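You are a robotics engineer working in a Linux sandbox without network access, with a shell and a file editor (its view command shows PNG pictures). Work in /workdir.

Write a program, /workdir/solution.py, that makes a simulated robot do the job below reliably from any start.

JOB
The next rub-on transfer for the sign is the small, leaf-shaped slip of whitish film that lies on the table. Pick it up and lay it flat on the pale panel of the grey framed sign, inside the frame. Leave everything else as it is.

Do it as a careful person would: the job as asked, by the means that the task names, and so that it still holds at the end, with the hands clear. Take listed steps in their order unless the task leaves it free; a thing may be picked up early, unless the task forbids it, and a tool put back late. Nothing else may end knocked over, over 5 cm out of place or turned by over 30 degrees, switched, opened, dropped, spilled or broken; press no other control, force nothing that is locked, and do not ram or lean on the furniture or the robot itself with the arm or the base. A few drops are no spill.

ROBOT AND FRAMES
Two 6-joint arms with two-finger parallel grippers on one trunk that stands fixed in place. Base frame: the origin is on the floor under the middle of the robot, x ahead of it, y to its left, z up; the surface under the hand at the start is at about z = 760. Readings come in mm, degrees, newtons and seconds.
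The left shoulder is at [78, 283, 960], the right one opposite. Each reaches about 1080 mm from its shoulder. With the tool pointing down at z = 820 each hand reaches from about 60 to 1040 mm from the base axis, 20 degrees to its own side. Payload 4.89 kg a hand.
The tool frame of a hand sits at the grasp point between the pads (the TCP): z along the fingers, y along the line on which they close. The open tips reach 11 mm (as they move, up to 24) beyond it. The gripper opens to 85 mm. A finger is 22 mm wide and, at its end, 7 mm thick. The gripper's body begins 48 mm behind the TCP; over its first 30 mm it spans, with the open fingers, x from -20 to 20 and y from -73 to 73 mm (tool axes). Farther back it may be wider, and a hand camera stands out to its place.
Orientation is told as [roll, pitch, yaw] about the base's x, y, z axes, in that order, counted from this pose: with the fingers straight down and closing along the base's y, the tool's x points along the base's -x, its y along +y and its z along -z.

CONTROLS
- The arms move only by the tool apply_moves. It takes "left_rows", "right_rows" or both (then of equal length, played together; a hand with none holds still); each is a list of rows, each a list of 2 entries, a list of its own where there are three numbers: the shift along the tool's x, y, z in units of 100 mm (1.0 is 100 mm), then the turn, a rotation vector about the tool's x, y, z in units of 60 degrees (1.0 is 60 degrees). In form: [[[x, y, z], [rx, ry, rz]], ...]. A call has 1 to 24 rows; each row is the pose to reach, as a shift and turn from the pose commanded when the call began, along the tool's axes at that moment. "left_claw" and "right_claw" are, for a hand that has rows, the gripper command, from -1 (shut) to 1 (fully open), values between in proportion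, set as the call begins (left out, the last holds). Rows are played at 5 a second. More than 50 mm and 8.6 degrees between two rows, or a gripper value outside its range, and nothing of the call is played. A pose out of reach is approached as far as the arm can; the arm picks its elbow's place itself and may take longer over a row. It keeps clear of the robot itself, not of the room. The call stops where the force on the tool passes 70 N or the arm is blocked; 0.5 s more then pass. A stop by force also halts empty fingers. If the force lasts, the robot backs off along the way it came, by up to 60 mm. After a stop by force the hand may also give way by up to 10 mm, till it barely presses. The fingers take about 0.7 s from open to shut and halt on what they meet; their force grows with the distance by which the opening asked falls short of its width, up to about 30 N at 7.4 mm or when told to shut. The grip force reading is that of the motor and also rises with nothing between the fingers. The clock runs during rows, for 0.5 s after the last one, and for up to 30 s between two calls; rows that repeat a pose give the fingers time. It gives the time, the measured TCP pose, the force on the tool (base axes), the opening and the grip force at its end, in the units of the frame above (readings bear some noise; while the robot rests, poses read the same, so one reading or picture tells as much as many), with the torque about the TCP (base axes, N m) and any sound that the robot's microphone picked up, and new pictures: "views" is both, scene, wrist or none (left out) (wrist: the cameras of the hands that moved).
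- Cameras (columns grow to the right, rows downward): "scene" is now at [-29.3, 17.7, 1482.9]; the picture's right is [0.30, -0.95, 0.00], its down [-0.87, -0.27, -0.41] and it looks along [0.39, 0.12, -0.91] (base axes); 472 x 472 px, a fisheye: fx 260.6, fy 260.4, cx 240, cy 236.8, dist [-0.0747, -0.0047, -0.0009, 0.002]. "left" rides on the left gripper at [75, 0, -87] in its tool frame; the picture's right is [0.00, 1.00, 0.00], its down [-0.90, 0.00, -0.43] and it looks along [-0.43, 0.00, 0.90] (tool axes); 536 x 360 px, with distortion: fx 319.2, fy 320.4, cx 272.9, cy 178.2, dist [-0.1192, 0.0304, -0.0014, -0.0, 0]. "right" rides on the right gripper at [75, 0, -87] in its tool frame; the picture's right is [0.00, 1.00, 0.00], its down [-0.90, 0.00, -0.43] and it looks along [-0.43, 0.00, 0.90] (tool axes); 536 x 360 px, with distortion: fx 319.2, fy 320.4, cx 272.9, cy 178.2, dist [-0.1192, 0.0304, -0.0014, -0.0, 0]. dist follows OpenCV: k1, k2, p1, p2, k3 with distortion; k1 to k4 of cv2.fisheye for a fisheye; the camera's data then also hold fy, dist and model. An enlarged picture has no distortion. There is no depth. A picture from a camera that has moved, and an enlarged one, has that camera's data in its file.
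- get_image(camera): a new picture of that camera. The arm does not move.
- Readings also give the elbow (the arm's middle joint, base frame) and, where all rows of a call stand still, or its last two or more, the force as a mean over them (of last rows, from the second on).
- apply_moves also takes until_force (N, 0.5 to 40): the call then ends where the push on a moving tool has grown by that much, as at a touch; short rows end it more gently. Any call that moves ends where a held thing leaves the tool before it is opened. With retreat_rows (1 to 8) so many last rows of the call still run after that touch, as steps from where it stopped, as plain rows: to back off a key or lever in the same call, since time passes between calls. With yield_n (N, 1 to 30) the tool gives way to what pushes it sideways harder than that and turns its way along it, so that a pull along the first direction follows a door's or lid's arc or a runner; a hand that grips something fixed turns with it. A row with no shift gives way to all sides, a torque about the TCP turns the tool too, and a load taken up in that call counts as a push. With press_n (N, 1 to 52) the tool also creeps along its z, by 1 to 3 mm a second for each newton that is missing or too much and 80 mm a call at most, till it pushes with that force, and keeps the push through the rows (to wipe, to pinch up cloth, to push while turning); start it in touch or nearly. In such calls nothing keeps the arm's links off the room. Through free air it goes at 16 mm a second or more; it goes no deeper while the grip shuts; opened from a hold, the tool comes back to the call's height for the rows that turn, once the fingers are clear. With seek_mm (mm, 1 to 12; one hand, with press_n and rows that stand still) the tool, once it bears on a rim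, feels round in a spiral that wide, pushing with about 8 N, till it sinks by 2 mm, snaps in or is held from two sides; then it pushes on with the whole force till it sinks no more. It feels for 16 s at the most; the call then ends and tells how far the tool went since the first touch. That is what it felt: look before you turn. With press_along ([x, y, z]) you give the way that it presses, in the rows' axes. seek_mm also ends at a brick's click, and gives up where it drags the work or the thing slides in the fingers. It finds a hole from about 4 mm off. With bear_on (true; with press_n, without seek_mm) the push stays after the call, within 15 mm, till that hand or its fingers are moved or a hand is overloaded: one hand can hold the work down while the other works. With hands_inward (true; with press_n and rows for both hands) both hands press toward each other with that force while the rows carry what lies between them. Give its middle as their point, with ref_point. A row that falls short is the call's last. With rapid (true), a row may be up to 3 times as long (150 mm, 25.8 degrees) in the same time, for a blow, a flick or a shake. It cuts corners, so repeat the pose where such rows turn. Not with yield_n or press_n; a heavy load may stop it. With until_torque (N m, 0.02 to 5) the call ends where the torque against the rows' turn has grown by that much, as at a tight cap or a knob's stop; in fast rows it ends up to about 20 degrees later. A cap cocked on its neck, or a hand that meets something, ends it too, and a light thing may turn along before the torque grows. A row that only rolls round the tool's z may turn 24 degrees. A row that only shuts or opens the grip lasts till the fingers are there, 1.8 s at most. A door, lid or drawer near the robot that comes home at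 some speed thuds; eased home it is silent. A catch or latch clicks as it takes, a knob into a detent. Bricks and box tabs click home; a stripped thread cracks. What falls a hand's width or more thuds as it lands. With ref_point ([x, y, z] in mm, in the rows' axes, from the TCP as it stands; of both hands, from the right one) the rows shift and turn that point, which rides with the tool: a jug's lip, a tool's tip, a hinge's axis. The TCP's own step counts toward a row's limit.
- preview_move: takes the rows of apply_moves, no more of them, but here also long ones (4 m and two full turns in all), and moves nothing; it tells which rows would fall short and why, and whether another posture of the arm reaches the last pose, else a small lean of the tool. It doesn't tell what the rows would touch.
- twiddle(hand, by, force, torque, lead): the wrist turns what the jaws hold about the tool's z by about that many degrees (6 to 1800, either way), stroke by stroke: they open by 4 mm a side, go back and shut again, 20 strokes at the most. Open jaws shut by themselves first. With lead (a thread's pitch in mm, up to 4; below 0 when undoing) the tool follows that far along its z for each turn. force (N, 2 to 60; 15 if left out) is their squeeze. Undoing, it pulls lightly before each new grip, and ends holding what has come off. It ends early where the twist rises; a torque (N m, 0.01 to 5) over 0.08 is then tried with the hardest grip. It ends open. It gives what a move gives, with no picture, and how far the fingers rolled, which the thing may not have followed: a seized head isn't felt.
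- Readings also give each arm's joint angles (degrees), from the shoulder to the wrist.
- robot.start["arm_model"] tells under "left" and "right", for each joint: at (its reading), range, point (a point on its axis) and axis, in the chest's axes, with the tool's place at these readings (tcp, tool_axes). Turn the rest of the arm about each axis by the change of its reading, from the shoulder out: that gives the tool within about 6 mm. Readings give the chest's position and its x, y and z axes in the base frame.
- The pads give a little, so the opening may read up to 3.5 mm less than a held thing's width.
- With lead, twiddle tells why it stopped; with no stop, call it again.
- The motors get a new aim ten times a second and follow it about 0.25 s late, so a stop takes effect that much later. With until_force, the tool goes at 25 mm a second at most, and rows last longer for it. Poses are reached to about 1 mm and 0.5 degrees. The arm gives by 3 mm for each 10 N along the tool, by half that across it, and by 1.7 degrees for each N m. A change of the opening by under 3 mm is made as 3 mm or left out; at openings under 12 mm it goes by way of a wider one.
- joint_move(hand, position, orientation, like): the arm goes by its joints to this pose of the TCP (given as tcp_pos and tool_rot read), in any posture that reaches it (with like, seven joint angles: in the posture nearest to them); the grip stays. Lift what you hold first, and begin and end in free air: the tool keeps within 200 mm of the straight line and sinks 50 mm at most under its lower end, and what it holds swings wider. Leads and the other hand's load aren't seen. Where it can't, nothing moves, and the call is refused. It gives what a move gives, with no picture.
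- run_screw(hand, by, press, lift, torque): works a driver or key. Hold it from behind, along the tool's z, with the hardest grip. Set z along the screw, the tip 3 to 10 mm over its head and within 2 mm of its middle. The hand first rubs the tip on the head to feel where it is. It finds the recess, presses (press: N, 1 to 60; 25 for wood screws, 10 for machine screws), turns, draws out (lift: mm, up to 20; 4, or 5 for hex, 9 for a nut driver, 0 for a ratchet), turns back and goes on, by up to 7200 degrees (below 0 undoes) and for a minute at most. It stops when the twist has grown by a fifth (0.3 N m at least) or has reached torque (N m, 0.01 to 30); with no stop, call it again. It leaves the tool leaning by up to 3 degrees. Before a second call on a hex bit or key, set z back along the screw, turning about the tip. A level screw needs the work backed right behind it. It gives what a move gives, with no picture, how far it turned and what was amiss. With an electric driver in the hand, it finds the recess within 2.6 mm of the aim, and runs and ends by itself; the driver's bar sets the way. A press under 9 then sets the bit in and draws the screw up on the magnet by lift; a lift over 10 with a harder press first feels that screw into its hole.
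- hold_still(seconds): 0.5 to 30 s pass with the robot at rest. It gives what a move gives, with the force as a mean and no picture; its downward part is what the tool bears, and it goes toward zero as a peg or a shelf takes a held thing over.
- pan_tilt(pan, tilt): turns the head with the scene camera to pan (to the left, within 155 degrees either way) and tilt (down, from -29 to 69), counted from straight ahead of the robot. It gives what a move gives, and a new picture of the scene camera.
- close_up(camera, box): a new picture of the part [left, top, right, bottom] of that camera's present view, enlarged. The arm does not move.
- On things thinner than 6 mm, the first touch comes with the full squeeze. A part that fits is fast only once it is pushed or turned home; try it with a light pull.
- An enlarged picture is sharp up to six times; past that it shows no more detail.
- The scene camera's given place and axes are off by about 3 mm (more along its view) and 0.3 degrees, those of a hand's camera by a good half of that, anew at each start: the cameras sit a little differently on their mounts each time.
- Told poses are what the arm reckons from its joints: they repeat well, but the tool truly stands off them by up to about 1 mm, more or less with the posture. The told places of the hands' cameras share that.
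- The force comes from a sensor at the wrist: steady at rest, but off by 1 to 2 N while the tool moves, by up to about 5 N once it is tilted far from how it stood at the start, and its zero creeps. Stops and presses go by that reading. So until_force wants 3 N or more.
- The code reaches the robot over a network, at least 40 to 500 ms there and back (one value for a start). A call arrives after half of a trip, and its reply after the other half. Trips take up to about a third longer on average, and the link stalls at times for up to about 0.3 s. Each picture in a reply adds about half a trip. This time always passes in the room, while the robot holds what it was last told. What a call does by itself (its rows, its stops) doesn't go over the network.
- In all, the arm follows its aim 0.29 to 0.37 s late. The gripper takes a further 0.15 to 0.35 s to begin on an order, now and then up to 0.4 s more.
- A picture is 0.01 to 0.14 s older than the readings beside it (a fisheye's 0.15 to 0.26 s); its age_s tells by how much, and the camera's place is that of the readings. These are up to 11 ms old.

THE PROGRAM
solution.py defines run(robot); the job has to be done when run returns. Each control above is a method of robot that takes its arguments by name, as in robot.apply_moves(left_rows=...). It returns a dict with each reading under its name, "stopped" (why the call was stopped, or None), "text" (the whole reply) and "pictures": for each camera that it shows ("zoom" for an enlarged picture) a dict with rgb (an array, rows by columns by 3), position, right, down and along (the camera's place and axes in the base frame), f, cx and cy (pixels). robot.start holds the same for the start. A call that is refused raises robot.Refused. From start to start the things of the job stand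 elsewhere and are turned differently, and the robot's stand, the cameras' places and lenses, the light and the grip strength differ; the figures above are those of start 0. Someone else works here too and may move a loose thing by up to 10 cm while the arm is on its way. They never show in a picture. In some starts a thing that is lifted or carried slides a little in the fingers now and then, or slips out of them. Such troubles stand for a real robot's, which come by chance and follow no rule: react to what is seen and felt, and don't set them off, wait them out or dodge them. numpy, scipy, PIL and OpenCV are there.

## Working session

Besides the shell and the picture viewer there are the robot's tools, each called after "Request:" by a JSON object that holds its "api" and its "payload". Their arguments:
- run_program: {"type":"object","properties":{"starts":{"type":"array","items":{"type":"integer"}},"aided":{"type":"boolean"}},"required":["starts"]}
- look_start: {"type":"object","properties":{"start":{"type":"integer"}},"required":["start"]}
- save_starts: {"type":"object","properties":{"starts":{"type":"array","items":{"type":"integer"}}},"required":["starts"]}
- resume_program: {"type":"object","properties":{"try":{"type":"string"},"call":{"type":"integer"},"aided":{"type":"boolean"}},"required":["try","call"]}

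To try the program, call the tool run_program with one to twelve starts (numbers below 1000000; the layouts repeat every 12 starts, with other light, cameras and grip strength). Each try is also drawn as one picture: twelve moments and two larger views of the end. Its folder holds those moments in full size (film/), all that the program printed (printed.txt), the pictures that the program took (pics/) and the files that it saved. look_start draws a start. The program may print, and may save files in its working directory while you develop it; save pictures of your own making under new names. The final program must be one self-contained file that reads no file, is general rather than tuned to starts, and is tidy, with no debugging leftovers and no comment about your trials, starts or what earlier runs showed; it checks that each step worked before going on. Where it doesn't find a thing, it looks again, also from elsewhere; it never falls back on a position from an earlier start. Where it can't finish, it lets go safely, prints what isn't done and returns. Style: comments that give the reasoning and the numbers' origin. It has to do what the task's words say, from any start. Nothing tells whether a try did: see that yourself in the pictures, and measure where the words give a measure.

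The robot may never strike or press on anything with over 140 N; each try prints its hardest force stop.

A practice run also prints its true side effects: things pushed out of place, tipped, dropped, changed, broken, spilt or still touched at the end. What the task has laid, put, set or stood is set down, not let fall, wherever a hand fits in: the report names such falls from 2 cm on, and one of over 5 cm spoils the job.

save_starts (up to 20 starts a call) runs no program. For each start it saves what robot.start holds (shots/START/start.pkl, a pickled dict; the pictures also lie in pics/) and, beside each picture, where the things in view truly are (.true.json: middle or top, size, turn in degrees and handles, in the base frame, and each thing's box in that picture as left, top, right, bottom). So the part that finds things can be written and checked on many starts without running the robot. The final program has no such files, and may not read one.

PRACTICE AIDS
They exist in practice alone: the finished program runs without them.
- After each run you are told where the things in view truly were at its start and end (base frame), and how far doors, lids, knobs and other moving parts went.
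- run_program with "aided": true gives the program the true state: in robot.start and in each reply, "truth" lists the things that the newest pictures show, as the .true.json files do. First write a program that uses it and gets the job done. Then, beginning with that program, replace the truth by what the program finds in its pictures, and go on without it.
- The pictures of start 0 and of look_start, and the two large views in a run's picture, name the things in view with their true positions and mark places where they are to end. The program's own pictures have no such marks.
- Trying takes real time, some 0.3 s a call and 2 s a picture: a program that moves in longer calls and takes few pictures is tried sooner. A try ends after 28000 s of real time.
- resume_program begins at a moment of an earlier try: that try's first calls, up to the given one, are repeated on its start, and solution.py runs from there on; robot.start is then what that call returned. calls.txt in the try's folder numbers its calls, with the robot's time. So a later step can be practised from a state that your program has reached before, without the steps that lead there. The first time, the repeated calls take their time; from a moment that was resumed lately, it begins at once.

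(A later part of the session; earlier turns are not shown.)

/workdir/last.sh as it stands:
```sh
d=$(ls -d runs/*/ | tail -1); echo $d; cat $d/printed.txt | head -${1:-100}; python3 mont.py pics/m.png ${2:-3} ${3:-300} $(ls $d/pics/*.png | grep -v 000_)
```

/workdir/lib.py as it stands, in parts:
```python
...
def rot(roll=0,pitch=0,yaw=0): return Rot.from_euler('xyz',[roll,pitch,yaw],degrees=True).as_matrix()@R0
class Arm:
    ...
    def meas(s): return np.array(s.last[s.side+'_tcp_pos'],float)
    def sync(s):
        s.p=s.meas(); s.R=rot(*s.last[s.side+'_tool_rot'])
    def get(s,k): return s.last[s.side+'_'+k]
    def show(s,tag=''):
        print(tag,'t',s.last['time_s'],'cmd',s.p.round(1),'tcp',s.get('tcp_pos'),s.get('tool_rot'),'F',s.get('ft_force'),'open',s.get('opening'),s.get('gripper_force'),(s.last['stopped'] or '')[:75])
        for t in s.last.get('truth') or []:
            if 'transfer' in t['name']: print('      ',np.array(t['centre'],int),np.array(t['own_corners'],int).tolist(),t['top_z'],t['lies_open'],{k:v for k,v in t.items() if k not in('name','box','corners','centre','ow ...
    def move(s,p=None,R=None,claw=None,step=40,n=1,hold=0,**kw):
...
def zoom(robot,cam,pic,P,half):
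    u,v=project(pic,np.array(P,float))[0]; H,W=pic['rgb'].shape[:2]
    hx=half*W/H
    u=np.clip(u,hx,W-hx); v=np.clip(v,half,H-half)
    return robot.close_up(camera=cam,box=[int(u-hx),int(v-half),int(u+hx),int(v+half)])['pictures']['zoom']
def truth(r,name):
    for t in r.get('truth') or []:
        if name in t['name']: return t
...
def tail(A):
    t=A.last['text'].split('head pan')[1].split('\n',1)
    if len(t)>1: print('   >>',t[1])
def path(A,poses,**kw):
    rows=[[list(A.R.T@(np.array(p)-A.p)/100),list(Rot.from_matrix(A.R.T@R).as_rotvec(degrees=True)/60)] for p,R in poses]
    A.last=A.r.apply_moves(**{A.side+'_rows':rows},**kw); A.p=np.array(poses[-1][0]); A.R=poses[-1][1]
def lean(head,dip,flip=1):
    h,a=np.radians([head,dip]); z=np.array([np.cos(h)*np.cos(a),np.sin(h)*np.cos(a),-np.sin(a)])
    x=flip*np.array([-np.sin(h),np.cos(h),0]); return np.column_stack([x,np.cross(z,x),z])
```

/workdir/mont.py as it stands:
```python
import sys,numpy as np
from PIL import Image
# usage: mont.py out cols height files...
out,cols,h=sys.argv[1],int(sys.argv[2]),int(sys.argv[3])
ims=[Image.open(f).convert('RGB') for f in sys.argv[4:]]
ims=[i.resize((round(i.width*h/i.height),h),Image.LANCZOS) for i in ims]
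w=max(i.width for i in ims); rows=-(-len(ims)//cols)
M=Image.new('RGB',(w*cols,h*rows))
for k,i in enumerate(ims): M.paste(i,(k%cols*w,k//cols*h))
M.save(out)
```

View /workdir/pics/m.png

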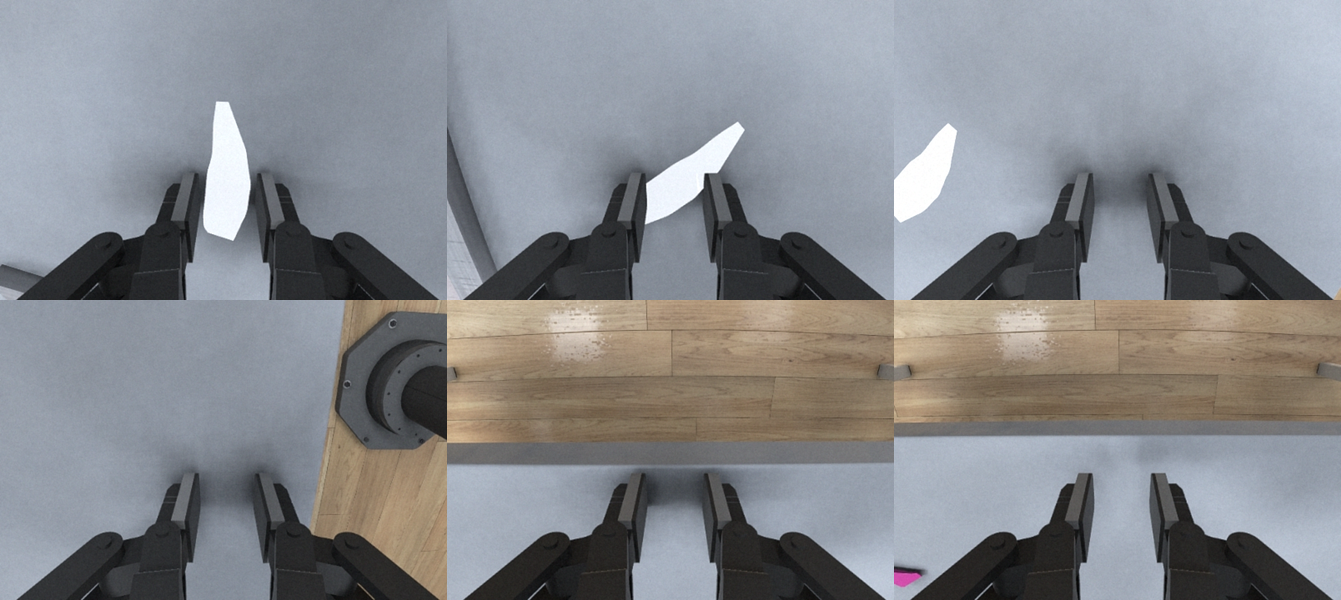

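```bash
cd /workdir; cat >> lib.py <<'E'
def unit(a): return np.array([np.cos(np.radians(a)),np.sin(np.radians(a)),0])
def fpose(A):
    t=truth(A.last,'transfer')
    if t is None: return None,None
    oc=np.array(t['own_corners'])[:,:2]@[1,1j]
    o0=np.array([[800.0, -87.0], [764.0, -116.0], [833.0, -102.0], [838.0, -83.0]])@[1,1j]
    r=np.sum((oc-oc.mean())*np.conj(o0-o0.mean())); r/=abs(r)
    c=oc.mean()+r*(806.2-98.7j-o0.mean())
    return np.array([c.real,c.imag,760]),15.9+np.degrees(np.angle(r))
def brief(A,tag):
    c,a=fpose(A); t=truth(A.last,'transfer')
    print(tag,A.get('tcp_pos'),A.get('tool_rot'),'F',A.get('ft_force'),'o',A.get('opening'),'| film',None if c is None else (c[:2].round(1).tolist(),round(float(a),1),t['top_z'],t['lies_open']),(A.last['stopped'] or '')[:60])
def pusher(face,tilt=3):
    """tool pose whose finger face looks along heading face"""
    n=unit(face); yaw=(face+90+90)%180-90
    R=Rot.from_rotvec(np.cross([0,0,1],n)*tilt,degrees=True).as_matrix()@rot(yaw=yaw)
    s=np.sign(R[:,1]@n)
    return R,R@[0,7*s,24]
E
cat > e7.py <<'E'
def run(robot):
    A=Arm(robot,'right')
    c,a=fpose(A)
    R,off=pusher(a+180-20.4)
    d=unit(a+180-4)
    q=c-d*(33.5+6)-off
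    A.move(q+[0,0,8],R,claw=0,hold=3); A.sync()
    A.move(q+[0,0,-5],R,n=13,until_force=3,views='wrist'); brief(A,'touch')
    A.move(hold=3,press_n=4)
    for n in (20,16,12,8,6,4):
        A.move(A.p+d*40,n=n,press_n=4,views='wrist'); brief(A,f'push {n}')
    A.move(A.p-d*4+[0,0,40],views='wrist'); brief(A,'up')
E
cat lib.py e7.py > solution.py; sed -i 's/head -${1:-100}/head -${1:-100} | cut -c1-260/' last.sh
```

```text
(no output)
```

Request:
{"api": "run_program", "payload": {"starts": [0], "aided": true}}

```text
start 0: the program ran to its end; ended at 28 s after 10 calls; force stops 0; side effects: none; picture: runs/010_start0/film.png
truly, at the start (base frame, mm): olive sprig transfer middle [800.0, -100.0, 760.0], its own corners [[800.0, -87.0, 760.0], [764.0, -116.0, 760.0], [833.0, -102.0, 760.0], [838.0, -83.0, 760.0]], 100% lying open; sign panel top [1019.0, -75.0, 767.0], turned -94.0 degrees; burnisher middle [675.0, -303.0, 765.0], turned -90.0 degrees; bare wood plaque middle [910.0, 370.0, 766.0], turned -87.0 degrees; old wood plaque middle [900.0, 565.0, 766.0], turned -94.0 degrees; white backing board middle [933.0, 168.0, 761.0], turned -77.0 degrees; paint brush middle [1015.0, 370.0, 767.0], turned 88.0 degrees; hot glue gun middle [920.0, -505.0, 775.0], turned -90.0 degrees; silicone glue mat middle [925.0, -520.0, 761.0], turned -88.0 degrees; printout middle [1001.0, 204.0, 763.0], its own corners [[941.0, 279.0, 763.0], [944.0, 127.0, 763.0], [1060.0, 129.0, 763.0], [1057.0, 281.0, 761.0]], 100% lying open
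truly, at the end (base frame, mm): olive sprig transfer middle [597.0, -149.0, 760.0], its own corners [[596.0, -135.0, 760.0], [570.0, -173.0, 760.0], [617.0, -146.0, 760.0], [615.0, -128.0, 760.0]], 87% lying open; sign panel top [1019.0, -75.0, 767.0], turned -94.0 degrees; burnisher middle [675.0, -303.0, 765.0], turned -90.0 degrees; bare wood plaque middle [910.0, 370.0, 766.0], turned -87.0 degrees; old wood plaque middle [900.0, 565.0, 766.0], turned -94.0 degrees; framed sign middle [1019.0, -75.0, 767.0], turned -94.0 degrees; white backing board middle [933.0, 168.0, 761.0], turned -77.0 degrees; paint brush middle [1015.0, 370.0, 767.0], turned 88.0 degrees; printout middle [1001.0, 204.0, 763.0], its own corners [[941.0, 279.0, 763.0], [944.0, 127.0, 763.0], [1060.0, 129.0, 763.0], [1057.0, 281.0, 761.0]], 100% lying open
touch [850.4, -91.1, 783.9] [-2.8, 0.0, 85.8] F [0.0, 0.2, 0.6] o 0.0 | film ([806.2, -98.7], 15.9, 760.0, 1.0) stopped in row 10 (right hand): the force on the tool change
push 20 [813.8, -98.7, 784.2] [-3.4, -0.1, 85.8] F [5.6, 1.5, 3.9] o 0.0 | film ([784.2, -103.2], 15.9, 760.0, 0.98) 
push 16 [774.9, -106.7, 783.9] [-3.4, -0.2, 85.8] F [6.6, 2.0, 5.4] o 0.0 | film ([748.7, -111.0], 16.2, 760.0, 0.83) 
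push 12 [735.1, -114.5, 784.0] [-3.5, -0.1, 85.8] F [6.6, 0.7, 4.4] o 0.0 | film ([710.0, -119.3], 17.1, 760.0, 0.83) 
push 8 [696.6, -122.9, 784.2] [-3.5, -0.2, 85.8] F [7.0, 1.9, 4.5] o 0.0 | film ([672.0, -127.6], 18.6, 760.0, 0.8) 
push 6 [658.0, -130.8, 784.1] [-3.6, -0.2, 85.8] F [8.8, 1.1, 4.2] o 0.0 | film ([634.8, -137.9], 25.8, 760.0, 0.79) 
push 4 [618.9, -138.9, 784.4] [-3.6, -0.2, 85.8] F [8.3, 1.8, 4.5] o 0.0 | film ([597.0, -148.1], 32.5, 760.0, 0.8) 
up [618.9, -138.7, 820.7] [-3.0, 0.0, 85.8] F [0.2, -0.1, 0.0] o 0.0 | film ([597.6, -147.9], 33.5, 760.0, 0.87)
```

```bash
cd /workdir; bash last.sh 0 4 240
```

```text
runs/010_start0/
```

View /workdir/pics/m.png

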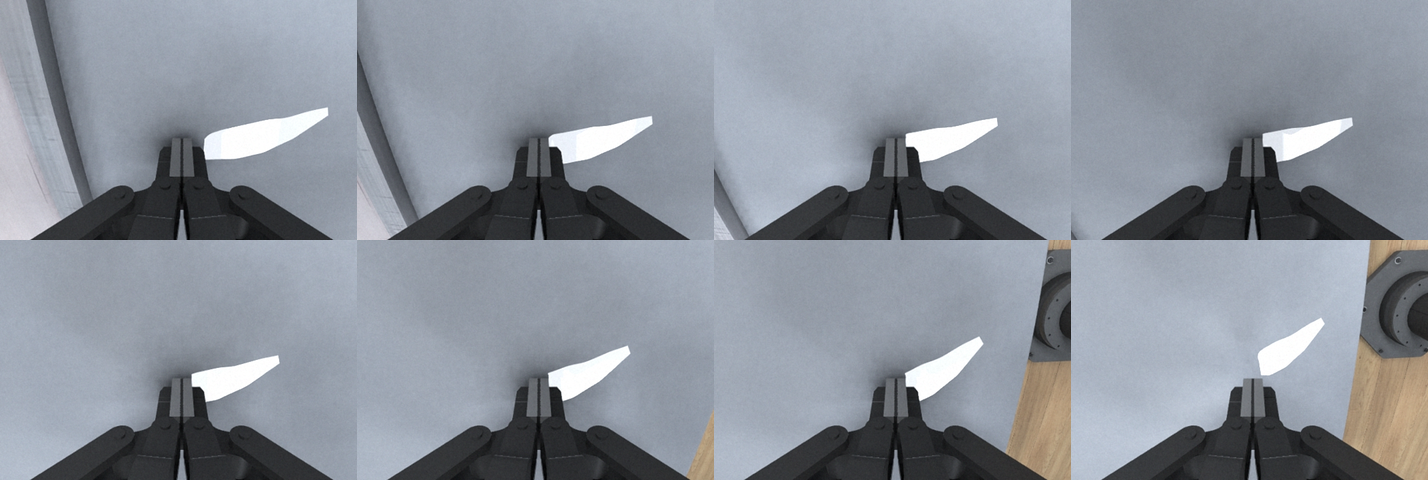

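```bash
cd /workdir; cat > e8.py <<'E'
def run(robot):
    A=Arm(robot,'right')
    for i in range(3):
        A.last=robot.hold_still(seconds=2); brief(A,'wait')
    c,a=fpose(A)
    A.move(c+[0,40,50],rot(yaw=90),claw=85,views='wrist'); A.show()
    zoom(robot,'right',A.last['pictures']['right'],c,70)
E
cat lib.py e8.py > solution.py
```

```text
(no output)
```

Request:
{"api": "resume_program", "payload": {"try": "010_start0", "call": 10, "aided": true}}

```text
start 0: the program ran to its end; ended at 38 s after 5 calls; force stops 0; side effects: none; picture: runs/011_start0/film.png
truly, at the start (base frame, mm): olive sprig transfer middle [800.0, -100.0, 760.0], its own corners [[800.0, -87.0, 760.0], [764.0, -116.0, 760.0], [833.0, -102.0, 760.0], [838.0, -83.0, 760.0]], 100% lying open; sign panel top [1019.0, -75.0, 767.0], turned -94.0 degrees; burnisher middle [675.0, -303.0, 765.0], turned -90.0 degrees; bare wood plaque middle [910.0, 370.0, 766.0], turned -87.0 degrees; old wood plaque middle [900.0, 565.0, 766.0], turned -94.0 degrees; white backing board middle [933.0, 168.0, 761.0], turned -77.0 degrees; paint brush middle [1015.0, 370.0, 767.0], turned 88.0 degrees; hot glue gun middle [920.0, -505.0, 775.0], turned -90.0 degrees; silicone glue mat middle [925.0, -520.0, 761.0], turned -88.0 degrees; printout middle [1001.0, 204.0, 763.0], its own corners [[941.0, 279.0, 763.0], [944.0, 127.0, 763.0], [1060.0, 129.0, 763.0], [1057.0, 281.0, 761.0]], 100% lying open
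truly, at the end (base frame, mm): olive sprig transfer middle [597.0, -149.0, 760.0], its own corners [[596.0, -135.0, 760.0], [570.0, -173.0, 760.0], [617.0, -146.0, 760.0], [615.0, -128.0, 760.0]], 87% lying open; sign panel top [1019.0, -75.0, 767.0], turned -94.0 degrees; burnisher middle [675.0, -303.0, 765.0], turned -90.0 degrees; bare wood plaque middle [910.0, 370.0, 766.0], turned -87.0 degrees; old wood plaque middle [900.0, 565.0, 766.0], turned -94.0 degrees; white backing board middle [933.0, 168.0, 761.0], turned -77.0 degrees; framed sign middle [1019.0, -75.0, 767.0], turned -94.0 degrees; paint brush middle [1015.0, 370.0, 767.0], turned 88.0 degrees; printout middle [1001.0, 204.0, 763.0], its own corners [[941.0, 279.0, 763.0], [944.0, 127.0, 763.0], [1060.0, 129.0, 763.0], [1057.0, 281.0, 761.0]], 100% lying open
wait [618.9, -138.7, 820.8] [-3.0, 0.0, 85.8] F [0.0, -0.1, -0.4] o 0.0 | film ([597.6, -147.9], 33.5, 760.0, 0.87) 
wait [618.9, -138.7, 820.8] [-3.0, 0.0, 85.8] F [0.4, 0.0, -0.4] o 0.0 | film ([597.6, -147.9], 33.5, 760.0, 0.87) 
wait [618.9, -138.7, 820.8] [-3.0, 0.0, 85.8] F [0.3, -0.3, 0.0] o 0.0 | film ([597.6, -147.9], 33.5, 760.0, 0.87) 
 t 37.5 cmd [ 597.6 -107.9  810. ] tcp [597.9, -108.0, 809.9] [0.0, 0.3, 89.8] F [0.3, 0.2, 0.1] open 84.8 0.1 
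       [ 597 -149  760] [[596, -135, 760], [570, -173, 760], [617, -146, 760], [615, -128, 760]] 760.0 0.87 {}
```

```bash
cd /workdir; bash last.sh 0 2 360
```

```text
runs/011_start0/
```

View /workdir/pics/m.png

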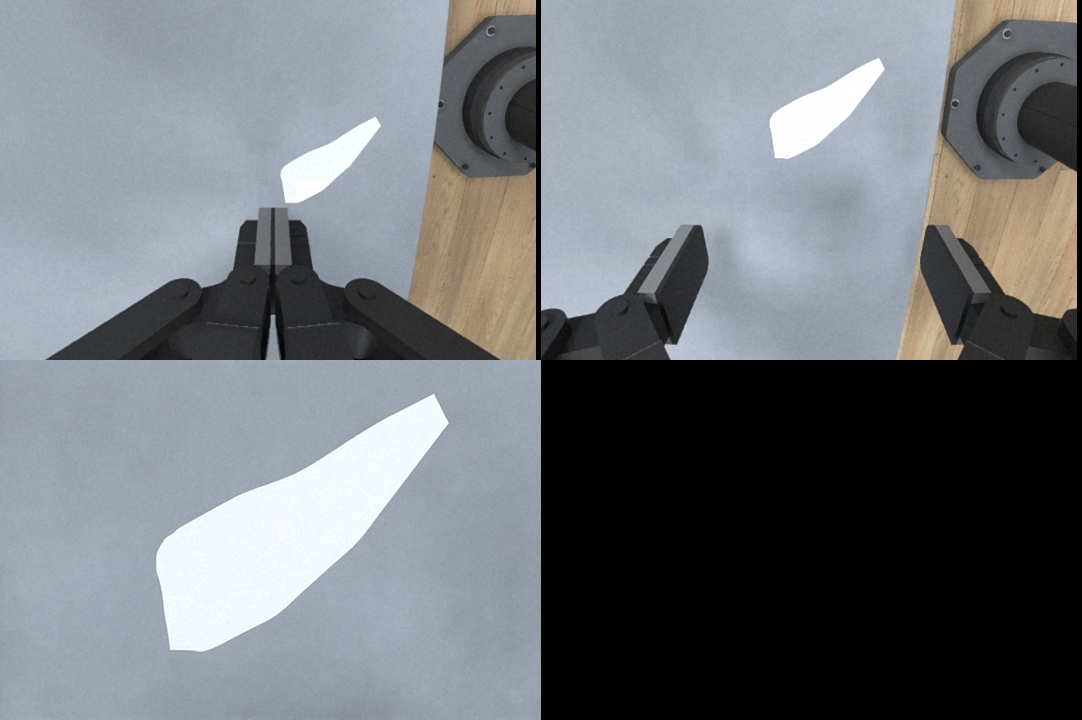

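```bash
cd /workdir; cat > e9.py <<'E'
def run(robot):
    A=Arm(robot,'right')
    A.move(claw=0,hold=3)
    for side,tilt,F,n in ((-1,0,2,10),(1,0,2,10),(-1,0,5,10),(1,0,5,10),(-1,1,2,10),(1,1,2,10),(-1,-1,3,10),(1,-1,3,10),(-1,3,2,10),(1,3,2,10)):
        c,a=fpose(A)
        d=unit(a+90*side-3)
        R,off=pusher(a+90*side-3,tilt)
        q=c-d*(11+5)-off
        A.move(q+[0,0,30],R);A.sync()
        A.move(q+[0,0,5],R)
        A.move(q+[0,0,-5],R,n=10,until_force=3)
        A.move(hold=3,press_n=F)
        out=[]
        for i in range(3):
            A.move(A.p+d*20,n=n,press_n=F)
            c2,a2=fpose(A)
            out.append((round(float((c2-A.meas()-off)@d),1),round(float(a2-a)),truth(A.last,'transfer')['lies_open'],A.get('tcp_pos')[2],round(float(-d@A.get('ft_force')),1),A.get('ft_force')[2]))
        print(side,tilt,F,n,out)
        A.move(A.p-d*2+[0,0,40],views='wrist'); A.sync()
E
cat lib.py e9.py > solution.py
```

```text
(no output)
```

Request:
{"api": "run_program", "payload": {"starts": [0], "aided": true}}

```text
start 0: the program ran to its end; ended at 161 s after 81 calls; force stops 0; side effects: none; picture: runs/012_start0/film.png
truly, at the start (base frame, mm): olive sprig transfer middle [800.0, -100.0, 760.0], its own corners [[800.0, -87.0, 760.0], [764.0, -116.0, 760.0], [833.0, -102.0, 760.0], [838.0, -83.0, 760.0]], 100% lying open; sign panel top [1019.0, -75.0, 767.0], turned -94.0 degrees; burnisher middle [675.0, -303.0, 765.0], turned -90.0 degrees; bare wood plaque middle [910.0, 370.0, 766.0], turned -87.0 degrees; old wood plaque middle [900.0, 565.0, 766.0], turned -94.0 degrees; white backing board middle [933.0, 168.0, 761.0], turned -77.0 degrees; paint brush middle [1015.0, 370.0, 767.0], turned 88.0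 degrees; hot glue gun middle [920.0, -505.0, 775.0], turned -90.0 degrees; silicone glue mat middle [925.0, -520.0, 761.0], turned -88.0 degrees; printout middle [1001.0, 204.0, 763.0], its own corners [[941.0, 279.0, 763.0], [944.0, 127.0, 763.0], [1060.0, 129.0, 763.0], [1057.0, 281.0, 761.0]], 100% lying open
truly, at the end (base frame, mm): olive sprig transfer middle [827.0, -110.0, 760.0], its own corners [[828.0, -97.0, 760.0], [793.0, -124.0, 760.0], [859.0, -115.0, 760.0], [866.0, -98.0, 760.0]], 100% lying open; framed sign middle [1019.0, -75.0, 767.0], turned -94.0 degrees; burnisher middle [675.0, -303.0, 765.0], turned -90.0 degrees; white backing board middle [933.0, 168.0, 761.0], turned -77.0 degrees; metal word middle [1158.0, -179.0, 761.0], turned -114.0 degrees; bare wood plaque middle [910.0, 370.0, 766.0], turned -87.0 degrees; printout middle [1001.0, 204.0, 763.0], its own corners [[941.0, 279.0, 763.0], [944.0, 127.0, 763.0], [1060.0, 129.0, 763.0], [1057.0, 281.0, 761.0]], 100% lying open; old wood plaque middle [900.0, 565.0, 766.0], turned -94.0 degrees; paint brush middle [1015.0, 370.0, 767.0], turned 88.0 degrees
-1 0 2 10 [(10.3, -6, 1.0, 783.9, 4.1, 2.5), (10.2, -8, 1.0, 783.8, 4.4, 2.2), (9.6, -8, 1.0, 784.0, 2.5, 0.5)]
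1 0 2 10 [(8.0, 4, 1.0, 783.8, 4.3, 2.1), (7.8, 5, 1.0, 783.8, 4.1, 1.6), (7.6, 6, 1.0, 783.8, 4.0, 2.6)]
-1 0 5 10 [(10.3, -6, 1.0, 784.2, 6.5, 4.8), (10.1, -7, 1.0, 784.1, 5.6, 4.9), (10.4, -7, 1.0, 783.7, 5.3, 3.4)]
1 0 5 10 [(7.3, 6, 1.0, 783.9, 6.2, 5.3), (7.4, 7, 1.0, 783.9, 5.8, 5.3), (7.1, 7, 1.0, 783.8, 6.6, 5.5)]
-1 1 2 10 [(10.6, -7, 1.0, 783.8, 3.9, 2.2), (10.5, -7, 1.0, 784.1, 3.6, 2.2), (10.5, -8, 1.0, 784.0, 4.6, 2.7)]
1 1 2 10 [(7.3, 7, 1.0, 784.0, 3.6, 2.2), (7.1, 7, 1.0, 784.0, 3.5, 2.5), (6.7, 7, 1.0, 783.8, 2.7, 1.9)]
-1 -1 3 10 [(10.0, -7, 1.0, 783.8, 4.6, 3.1), (10.0, -8, 1.0, 783.9, 4.2, 2.0), (10.3, -8, 1.0, 783.8, 3.6, 2.2)]
1 -1 3 10 [(6.6, 6, 1.0, 783.8, 5.3, 2.2), (6.2, 6, 1.0, 784.0, 3.7, 1.6), (6.6, 6, 1.0, 784.1, 4.2, 2.4)]
-1 3 2 10 [(9.9, -7, 1.0, 784.3, 4.1, 2.0), (10.0, -7, 1.0, 784.2, 5.4, 2.4), (10.2, -8, 1.0, 784.2, 4.8, 2.9)]
1 3 2 10 [(7.0, 6, 1.0, 783.8, 4.9, 2.6), (6.5, 7, 1.0, 783.9, 5.1, 3.2), (6.3, 8, 1.0, 784.3, 4.1, 1.8)]
```

```bash
cd /workdir; cat > e10.py <<'E'
def run(robot):
    L=Arm(robot,'left'); L.move([560,480,1050])
    A=Arm(robot,'right')
    A.move(claw=0,hold=3)
    c,a=fpose(A); phi=a+80
    def pose(c,phi): return c-unit(phi)*14.3+[0,0,24],rot(yaw=phi-90)
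    q,R=pose(c-unit(phi)*9,phi)
    A.move(q+[0,0,30],R);A.sync()
    A.move(q+[0,0,5],R)
    A.move(q+[0,0,-5],R,n=10,until_force=3)
    c[2]=A.p[2]-24
    A.move(pose(c,phi)[0],R,n=6,press_n=3,views='wrist'); brief(A,'set')
    for turn,length in ((37,40),(37,40),(0,75),(0,75),(-32,35),(-33,35)):
        ps=[]
        for i in range(20):
            c=c+unit(phi+turn/40)*length/20; phi+=turn/20; ps.append(pose(c,phi))
        path(A,ps,press_n=3,views='wrist'); brief(A,f'{c.round(1)} {phi-80:.0f}')
    A.move(A.p-unit(phi)*3+[0,0,40],views='wrist'); A.sync(); A.show()
E
cat lib.py e10.py > solution.py
```

```text
(no output)
```

Request:
{"api": "run_program", "payload": {"starts": [0], "aided": true}}

```text
start 0: the program ran to its end; ended at 44 s after 13 calls; force stops 0; side effects: none; picture: runs/013_start0/film.png
truly, at the start (base frame, mm): olive sprig transfer middle [800.0, -100.0, 760.0], its own corners [[800.0, -87.0, 760.0], [764.0, -116.0, 760.0], [833.0, -102.0, 760.0], [838.0, -83.0, 760.0]], 100% lying open; sign panel top [1019.0, -75.0, 767.0], turned -94.0 degrees; burnisher middle [675.0, -303.0, 765.0], turned -90.0 degrees; bare wood plaque middle [910.0, 370.0, 766.0], turned -87.0 degrees; old wood plaque middle [900.0, 565.0, 766.0], turned -94.0 degrees; white backing board middle [933.0, 168.0, 761.0], turned -77.0 degrees; paint brush middle [1015.0, 370.0, 767.0], turned 88.0 degrees; hot glue gun middle [920.0, -505.0, 775.0], turned -90.0 degrees; silicone glue mat middle [925.0, -520.0, 761.0], turned -88.0 degrees; printout middle [1001.0, 204.0, 763.0], its own corners [[941.0, 279.0, 763.0], [944.0, 127.0, 763.0], [1060.0, 129.0, 763.0], [1057.0, 281.0, 761.0]], 100% lying open
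truly, at the end (base frame, mm): olive sprig transfer middle [553.0, 24.0, 760.0], its own corners [[551.0, 37.0, 760.0], [519.0, 5.0, 760.0], [586.0, 25.0, 760.0], [589.0, 44.0, 760.0]], 100% lying open; burnisher middle [675.0, -303.0, 765.0], turned -90.0 degrees; white backing board middle [933.0, 168.0, 761.0], turned -77.0 degrees
set [808.0, -114.3, 783.8] [-0.2, -0.1, 5.8] F [0.1, -3.4, 2.6] o 0.0 | film ([806.5, -98.7], 16.2, 760.0, 1.0) 
[790.  -62.9 759.9] 53 [801.0, -75.2, 784.0] [-0.3, 0.0, 43.2] F [2.5, -4.0, 1.7] o 0.0 | film ([791.4, -63.1], 50.6, 760.0, 1.0) 
[755.4 -44.1 759.9] 90 [770.8, -47.3, 783.8] [0.0, -0.1, 80.2] F [3.7, -2.2, 2.4] o 0.0 | film ([755.8, -42.7], 87.3, 760.0, 1.0) 
[681.6 -30.9 759.9] 90 [697.5, -34.4, 783.8] [-0.3, -0.1, 80.1] F [5.0, -1.8, 3.8] o 0.0 | film ([683.1, -29.9], 88.1, 760.0, 1.0) 
[607.8 -17.8 759.9] 90 [623.1, -21.3, 783.9] [-0.2, -0.1, 80.2] F [4.8, -0.3, 1.7] o 0.0 | film ([608.6, -16.5], 87.8, 760.0, 1.0) 
[576.7  -2.6 759.9] 58 [588.9, -13.9, 783.7] [-0.4, 0.0, 48.3] F [5.2, -2.4, 4.1] o 0.0 | film ([578.4, -2.9], 56.2, 760.0, 1.0) 
[558.8  26.9 759.9] 25 [562.2, 10.9, 783.8] [-0.2, 0.0, 15.0] F [3.0, -4.8, 3.2] o 0.0 | film ([558.9, 25.6], 21.7, 760.0, 1.0) 
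 t 43.4 cmd [562.8   8.8 823.1] tcp [562.8, 8.8, 823.1] [0.1, 0.0, 15.0] F [0.1, 0.1, -0.7] open 0.0 22.0 
       [553  24 760] [[551, 37, 760], [519, 5, 760], [586, 25, 760], [589, 44, 760]] 760.0 1.0 {}
```

```bash
cd /workdir; bash last.sh 0 4 240
```

```text
runs/013_start0/
```

View /workdir/pics/m.png

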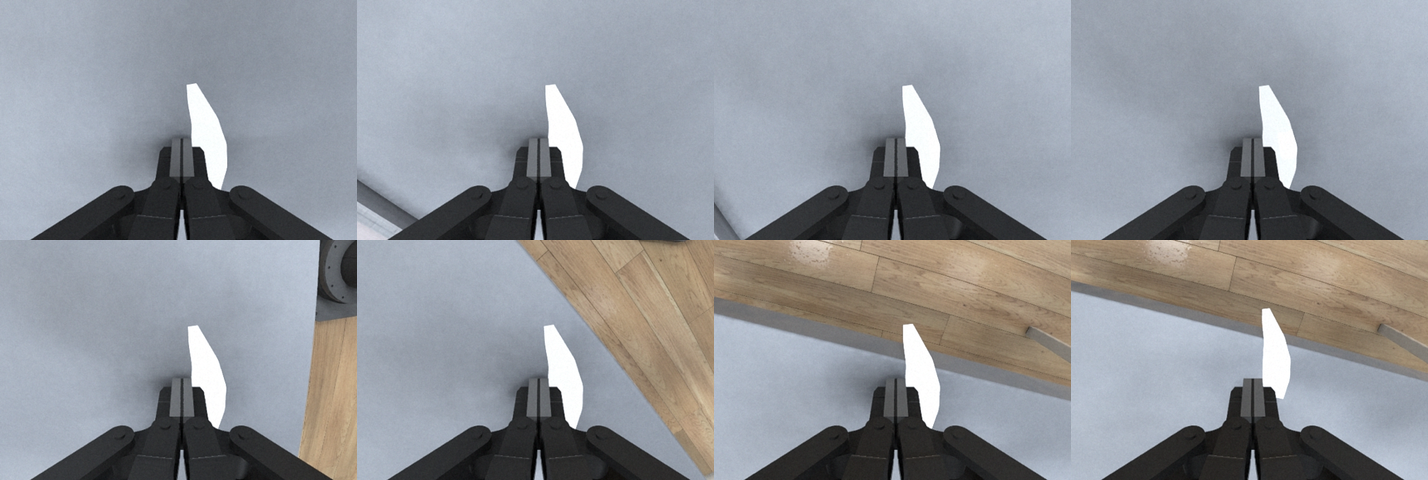

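```bash
cd /workdir; cat > e11.py <<'E'
def run(robot):
    A=Arm(robot,'right')
    sc=robot.pan_tilt(pan=-3,tilt=45)['pictures']['scene']
    c,a=fpose(A)
    tip=c-unit(a)*(c[0]-533)/np.cos(np.radians(a))+[0,-2,0.5]
    R=lean(15,30)
    def to(p,R,**kw): return A.move(p-R[:,2]*24,R,**kw)
    to(tip-unit(15)*40+[0,0,70],R,claw=30); A.show()
    to(tip-unit(15)*30,R,views='wrist'); A.show()
    to(tip,R,n=8,views='wrist'); A.show()
    A.move(claw=0,hold=4,views='wrist'); A.show('shut')
    to(tip+[0,0,30],R,n=10,views='wrist'); A.show('lift')
    R=lean(15,45)
    to(tip+[30,0,65],R,n=10,views='wrist'); A.show('lift')
    zoom(robot,'scene',sc,tip+[50,0,40],40)
    g=np.array([1019,-75,767.])
    p=g-unit(15)*20
    to(p+[0,0,65],R,step=25,views='wrist'); A.show('over'); tail(A)
    to(p+[0,0,14],R,n=15,views='wrist'); A.show('down'); tail(A)
    A.move(claw=13,hold=4,views='wrist'); A.show('open')
    to(p-unit(15)*25+[0,0,16],R,n=10,views='wrist'); A.show('back')
    to(p-unit(15)*45+[0,0,80],R,n=5,views='wrist'); A.show('back')
E
cat lib.py e11.py > solution.py
```

```text
(no output)
```

Request:
{"api": "resume_program", "payload": {"try": "013_start0", "call": 13, "aided": true}}

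```text
start 0: the program ran to its end; ended at 77 s after 13 calls; force stops 0; side effects: none; picture: runs/014_start0/film.png
truly, at the start (base frame, mm): olive sprig transfer middle [800.0, -100.0, 760.0], its own corners [[800.0, -87.0, 760.0], [764.0, -116.0, 760.0], [833.0, -102.0, 760.0], [838.0, -83.0, 760.0]], 100% lying open; sign panel top [1019.0, -75.0, 767.0], turned -94.0 degrees; burnisher middle [675.0, -303.0, 765.0], turned -90.0 degrees; bare wood plaque middle [910.0, 370.0, 766.0], turned -87.0 degrees; old wood plaque middle [900.0, 565.0, 766.0], turned -94.0 degrees; white backing board middle [933.0, 168.0, 761.0], turned -77.0 degrees; paint brush middle [1015.0, 370.0, 767.0], turned 88.0 degrees; hot glue gun middle [920.0, -505.0, 775.0], turned -90.0 degrees; silicone glue mat middle [925.0, -520.0, 761.0], turned -88.0 degrees; printout middle [1001.0, 204.0, 763.0], its own corners [[941.0, 279.0, 763.0], [944.0, 127.0, 763.0], [1060.0, 129.0, 763.0], [1057.0, 281.0, 761.0]], 100% lying open
truly, at the end (base frame, mm): olive sprig transfer middle [1004.0, -72.0, 773.0], its own corners [[997.0, -61.0, 767.0], [990.0, -85.0, 795.0], [1032.0, -73.0, 767.0], [1035.0, -54.0, 767.0]], 87% lying open; sign panel top [1019.0, -75.0, 767.0], turned -94.0 degrees; framed sign middle [1019.0, -75.0, 767.0], turned -94.0 degrees; metal word middle [1158.0, -179.0, 761.0], turned -114.0 degrees; white backing board middle [933.0, 168.0, 761.0], turned -77.0 degrees; printout middle [1001.0, 204.0, 763.0], its own corners [[941.0, 279.0, 763.0], [944.0, 127.0, 763.0], [1060.0, 129.0, 763.0], [1057.0, 281.0, 761.0]], 100% lying open; pencil middle [1215.0, -270.0, 764.0], turned -82.0 degrees; burnisher middle [675.0, -303.0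, 765.0], turned -90.0 degrees; ruler middle [1285.0, -120.0, 761.0], turned -88.0 degrees; small bowl middle [1270.0, 100.0, 783.0], turned -90.0 degrees; pencil middle [1338.0, -224.0, 849.0], turned -29.0 degrees; lid middle [1110.0, 300.0, 839.0], turned -100.0 degrees; pen middle [1341.0, -255.0, 835.0], turned 29.0 degrees; chalk paint pot middle [1110.0, 300.0, 801.0], turned -100.0 degrees; lid middle [1365.0, 0.0, 854.0], turned -90.0 degrees; bead jar middle [1365.0, 0.0, 809.0], turned -90.0 degrees
 t 48.6 cmd [474.3  -1.9 842.5] tcp [473.9, -2.6, 843.0] [60.0, 0.1, -74.8] F [0.5, -1.6, 1.6] open 30.0 0.1 
       [553  24 760] [[551, 37, 760], [519, 5, 760], [586, 25, 760], [589, 44, 760]] 760.0 1.0 {}
 t 49.8 cmd [4.839e+02 7.000e-01 7.725e+02] tcp [483.9, 0.2, 772.9] [60.0, 0.0, -74.8] F [0.6, -0.9, 1.1] open 30.0 0.1 
       [553  24 760] [[551, 37, 760], [519, 5, 760], [586, 25, 760], [589, 44, 760]] 760.0 1.0 {}
 t 52.3 cmd [512.9   8.4 772.5] tcp [513.2, 8.0, 771.9] [60.0, 0.0, -74.8] F [-0.1, -1.0, 0.9] open 30.0 0.1 
       [553  24 760] [[551, 37, 760], [519, 5, 760], [586, 25, 760], [589, 44, 760]] 760.0 1.0 {}
shut t 54.8 cmd [512.9   8.4 772.5] tcp [513.4, 8.0, 771.8] [60.0, 0.0, -74.8] F [0.8, -1.1, 0.8] open 1.3 29.8 
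       [553  24 761] [[551, 37, 760], [521, 5, 768], [586, 25, 760], [589, 44, 760]] 768.0 1.0 {}
lift t 57.7 cmd [512.9   8.4 802.5] tcp [513.0, 8.5, 801.9] [60.0, 0.0, -74.8] F [0.6, -0.8, 1.0] open 1.3 29.8 
       [549  23 779] [[547, 36, 778], [520, 6, 798], [577, 24, 762], [581, 42, 760]] 798.0 1.0 {}
lift t 60.6 cmd [546.6   9.4 842.5] tcp [546.6, 9.2, 842.1] [45.0, -0.2, -74.9] F [0.6, -0.7, 0.6] open 1.3 29.1 
       [573  21 808] [[571, 34, 807], [553, 6, 836], [592, 19, 781], [591, 36, 774]] 837.0 0.69 {}
over t 65.4 cmd [983.3 -84.6 849. ] tcp [983.1, -83.8, 848.3] [44.9, -0.2, -74.9] F [-0.1, -0.8, 0.6] open 1.3 29.6 
       [1010  -71  814] [[1008, -58, 813], [989, -87, 843], [1029, -74, 787], [1028, -57, 780]] 843.0 0.69 {}
down t 69.3 cmd [983.3 -84.6 798. ] tcp [983.7, -83.5, 796.7] [45.0, -0.2, -74.9] F [0.1, -0.6, 1.7] open 1.3 29.7 
       [1006  -72  773] [[997, -61, 767], [990, -86, 791], [1032, -73, 767], [1035, -54, 767]] 791.0 0.85 {}
open t 71.8 cmd [983.3 -84.6 798. ] tcp [983.6, -83.5, 797.0] [45.0, -0.2, -74.9] F [0.1, -1.0, 2.2] open 13.2 0.1 
       [1006  -72  772] [[997, -61, 767], [997, -81, 791], [1032, -73, 767], [1035, -54, 767]] 791.0 0.86 {}
back t 74.7 cmd [959.1 -91.  800. ] tcp [959.7, -90.3, 799.1] [45.0, -0.2, -74.9] F [0.4, -1.2, 0.8] open 13.2 0.0 
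       [1002  -73  772] [[997, -61, 767], [977, -88, 789], [1032, -73, 767], [1035, -54, 767]] 789.0 0.98 {}
back t 76.6 cmd [939.8 -96.2 864. ] tcp [939.9, -95.3, 863.0] [45.0, -0.2, -74.9] F [0.4, -0.9, 0.3] open 13.2 0.0 
       [1004  -72  773] [[997, -61, 767], [990, -85, 795], [1032, -73, 767], [1035, -54, 767]] 796.0 0.87 {}
```

```bash
cd /workdir; bash last.sh 12 4 260
```

```text
runs/014_start0/
 t 48.6 cmd [474.3  -1.9 842.5] tcp [473.9, -2.6, 843.0] [60.0, 0.1, -74.8] F [0.5, -1.6, 1.6] open 30.0 0.1 
       [553  24 760] [[551, 37, 760], [519, 5, 760], [586, 25, 760], [589, 44, 760]] 760.0 1.0 {}
 t 49.8 cmd [4.839e+02 7.000e-01 7.725e+02] tcp [483.9, 0.2, 772.9] [60.0, 0.0, -74.8] F [0.6, -0.9, 1.1] open 30.0 0.1 
       [553  24 760] [[551, 37, 760], [519, 5, 760], [586, 25, 760], [589, 44, 760]] 760.0 1.0 {}
 t 52.3 cmd [512.9   8.4 772.5] tcp [513.2, 8.0, 771.9] [60.0, 0.0, -74.8] F [-0.1, -1.0, 0.9] open 30.0 0.1 
       [553  24 760] [[551, 37, 760], [519, 5, 760], [586, 25, 760], [589, 44, 760]] 760.0 1.0 {}
shut t 54.8 cmd [512.9   8.4 772.5] tcp [513.4, 8.0, 771.8] [60.0, 0.0, -74.8] F [0.8, -1.1, 0.8] open 1.3 29.8 
       [553  24 761] [[551, 37, 760], [521, 5, 768], [586, 25, 760], [589, 44, 760]] 768.0 1.0 {}
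lift t 57.7 cmd [512.9   8.4 802.5] tcp [513.0, 8.5, 801.9] [60.0, 0.0, -74.8] F [0.6, -0.8, 1.0] open 1.3 29.8 
       [549  23 779] [[547, 36, 778], [520, 6, 798], [577, 24, 762], [581, 42, 760]] 798.0 1.0 {}
lift t 60.6 cmd [546.6   9.4 842.5] tcp [546.6, 9.2, 842.1] [45.0, -0.2, -74.9] F [0.6, -0.7, 0.6] open 1.3 29.1 
       [573  21 808] [[571, 34, 807], [553, 6, 836], [592, 19, 781], [591, 36, 774]] 837.0 0.69 {}
```

View /workdir/pics/m.png

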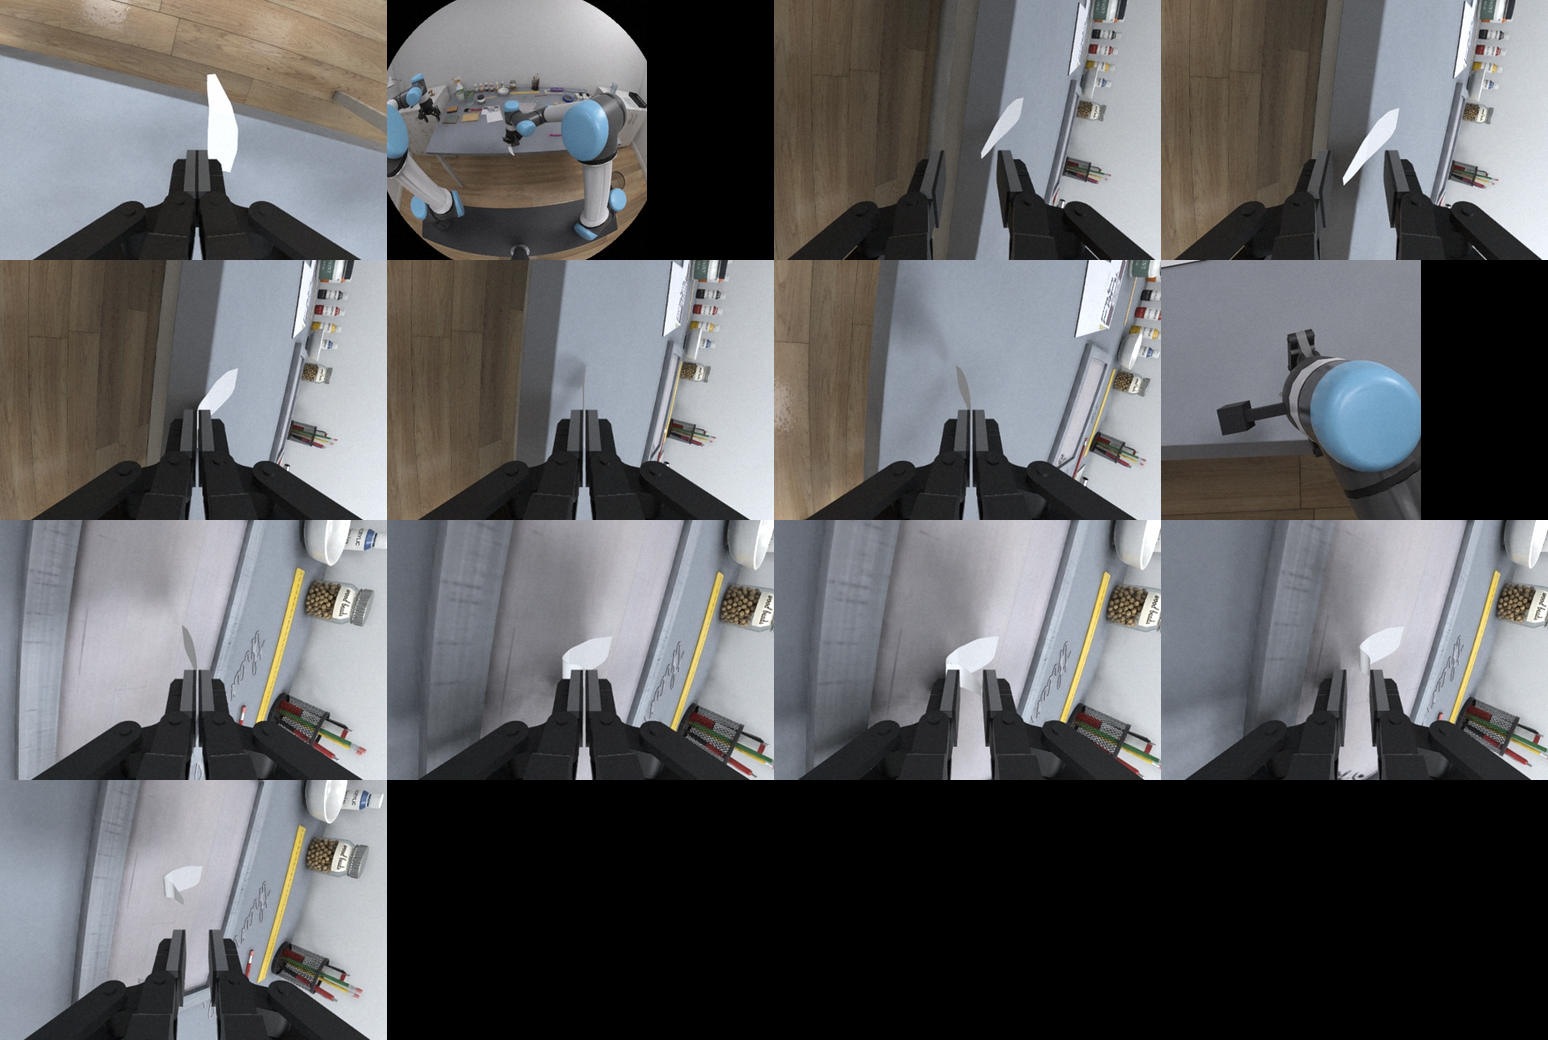

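```bash
cd /workdir; cat > e12.py <<'E'
def run(robot):
    A=Arm(robot,'right')
    def sh(tag):
        t=truth(A.last,'transfer'); print(tag,A.get('tcp_pos'),A.get('ft_force'),A.get('opening'),np.round(A.get('joint angles')).astype(int).tolist(),t and (np.array(t['own_corners'],int)[[1,0,2,3]].tolist(),t['top_z'],t['lies_open']),A.last['stopped'] or ''); tail(A)
    c,a=fpose(A)
    tip=c-unit(a)*(c[0]-533)/np.cos(np.radians(a))+[0,-2,0.5]
    H=20; u=unit(H)
    R=lean(H,18)
    def to(p,R,**kw): return A.move(p-R[:,2]*24,R,**kw)
    to(tip-u*40+[0,0,70],R,claw=25)
    to(tip-u*30,R)
    to(tip,R,n=8,views='wrist'); sh('in')
    A.move(claw=0,hold=4,views='wrist'); sh('shut')
    to(tip+[-4,0,25],R,n=10); sh('lift')
    R=lean(H,38)
    to(tip+[30,0,65],R,n=10,views='wrist'); sh('lift')
    g=np.array([1019,-75,767.])
    end=g+u*36
    at=lambda h: end-u*(np.sqrt(63**2-h*h)-(h-13)*.25)+[0,0,h]
    to(at(55)+[0,0,5],R,step=25); sh('over')
    for hs in ((55,35),(35,13)):
        path(A,[(at(h)-R[:,2]*24,R) for h in np.linspace(*hs,10)],views='wrist'); sh('down')
    A.move(claw=13,hold=4,views='wrist'); sh('open')
    to(at(13)-u*22+[0,0,2],R,n=10,views='wrist'); sh('back')
    to(at(13)-u*35+[0,0,80],R,n=5,views='wrist'); sh('back')
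E
cat lib.py e12.py > solution.py
```

```text
(no output)
```

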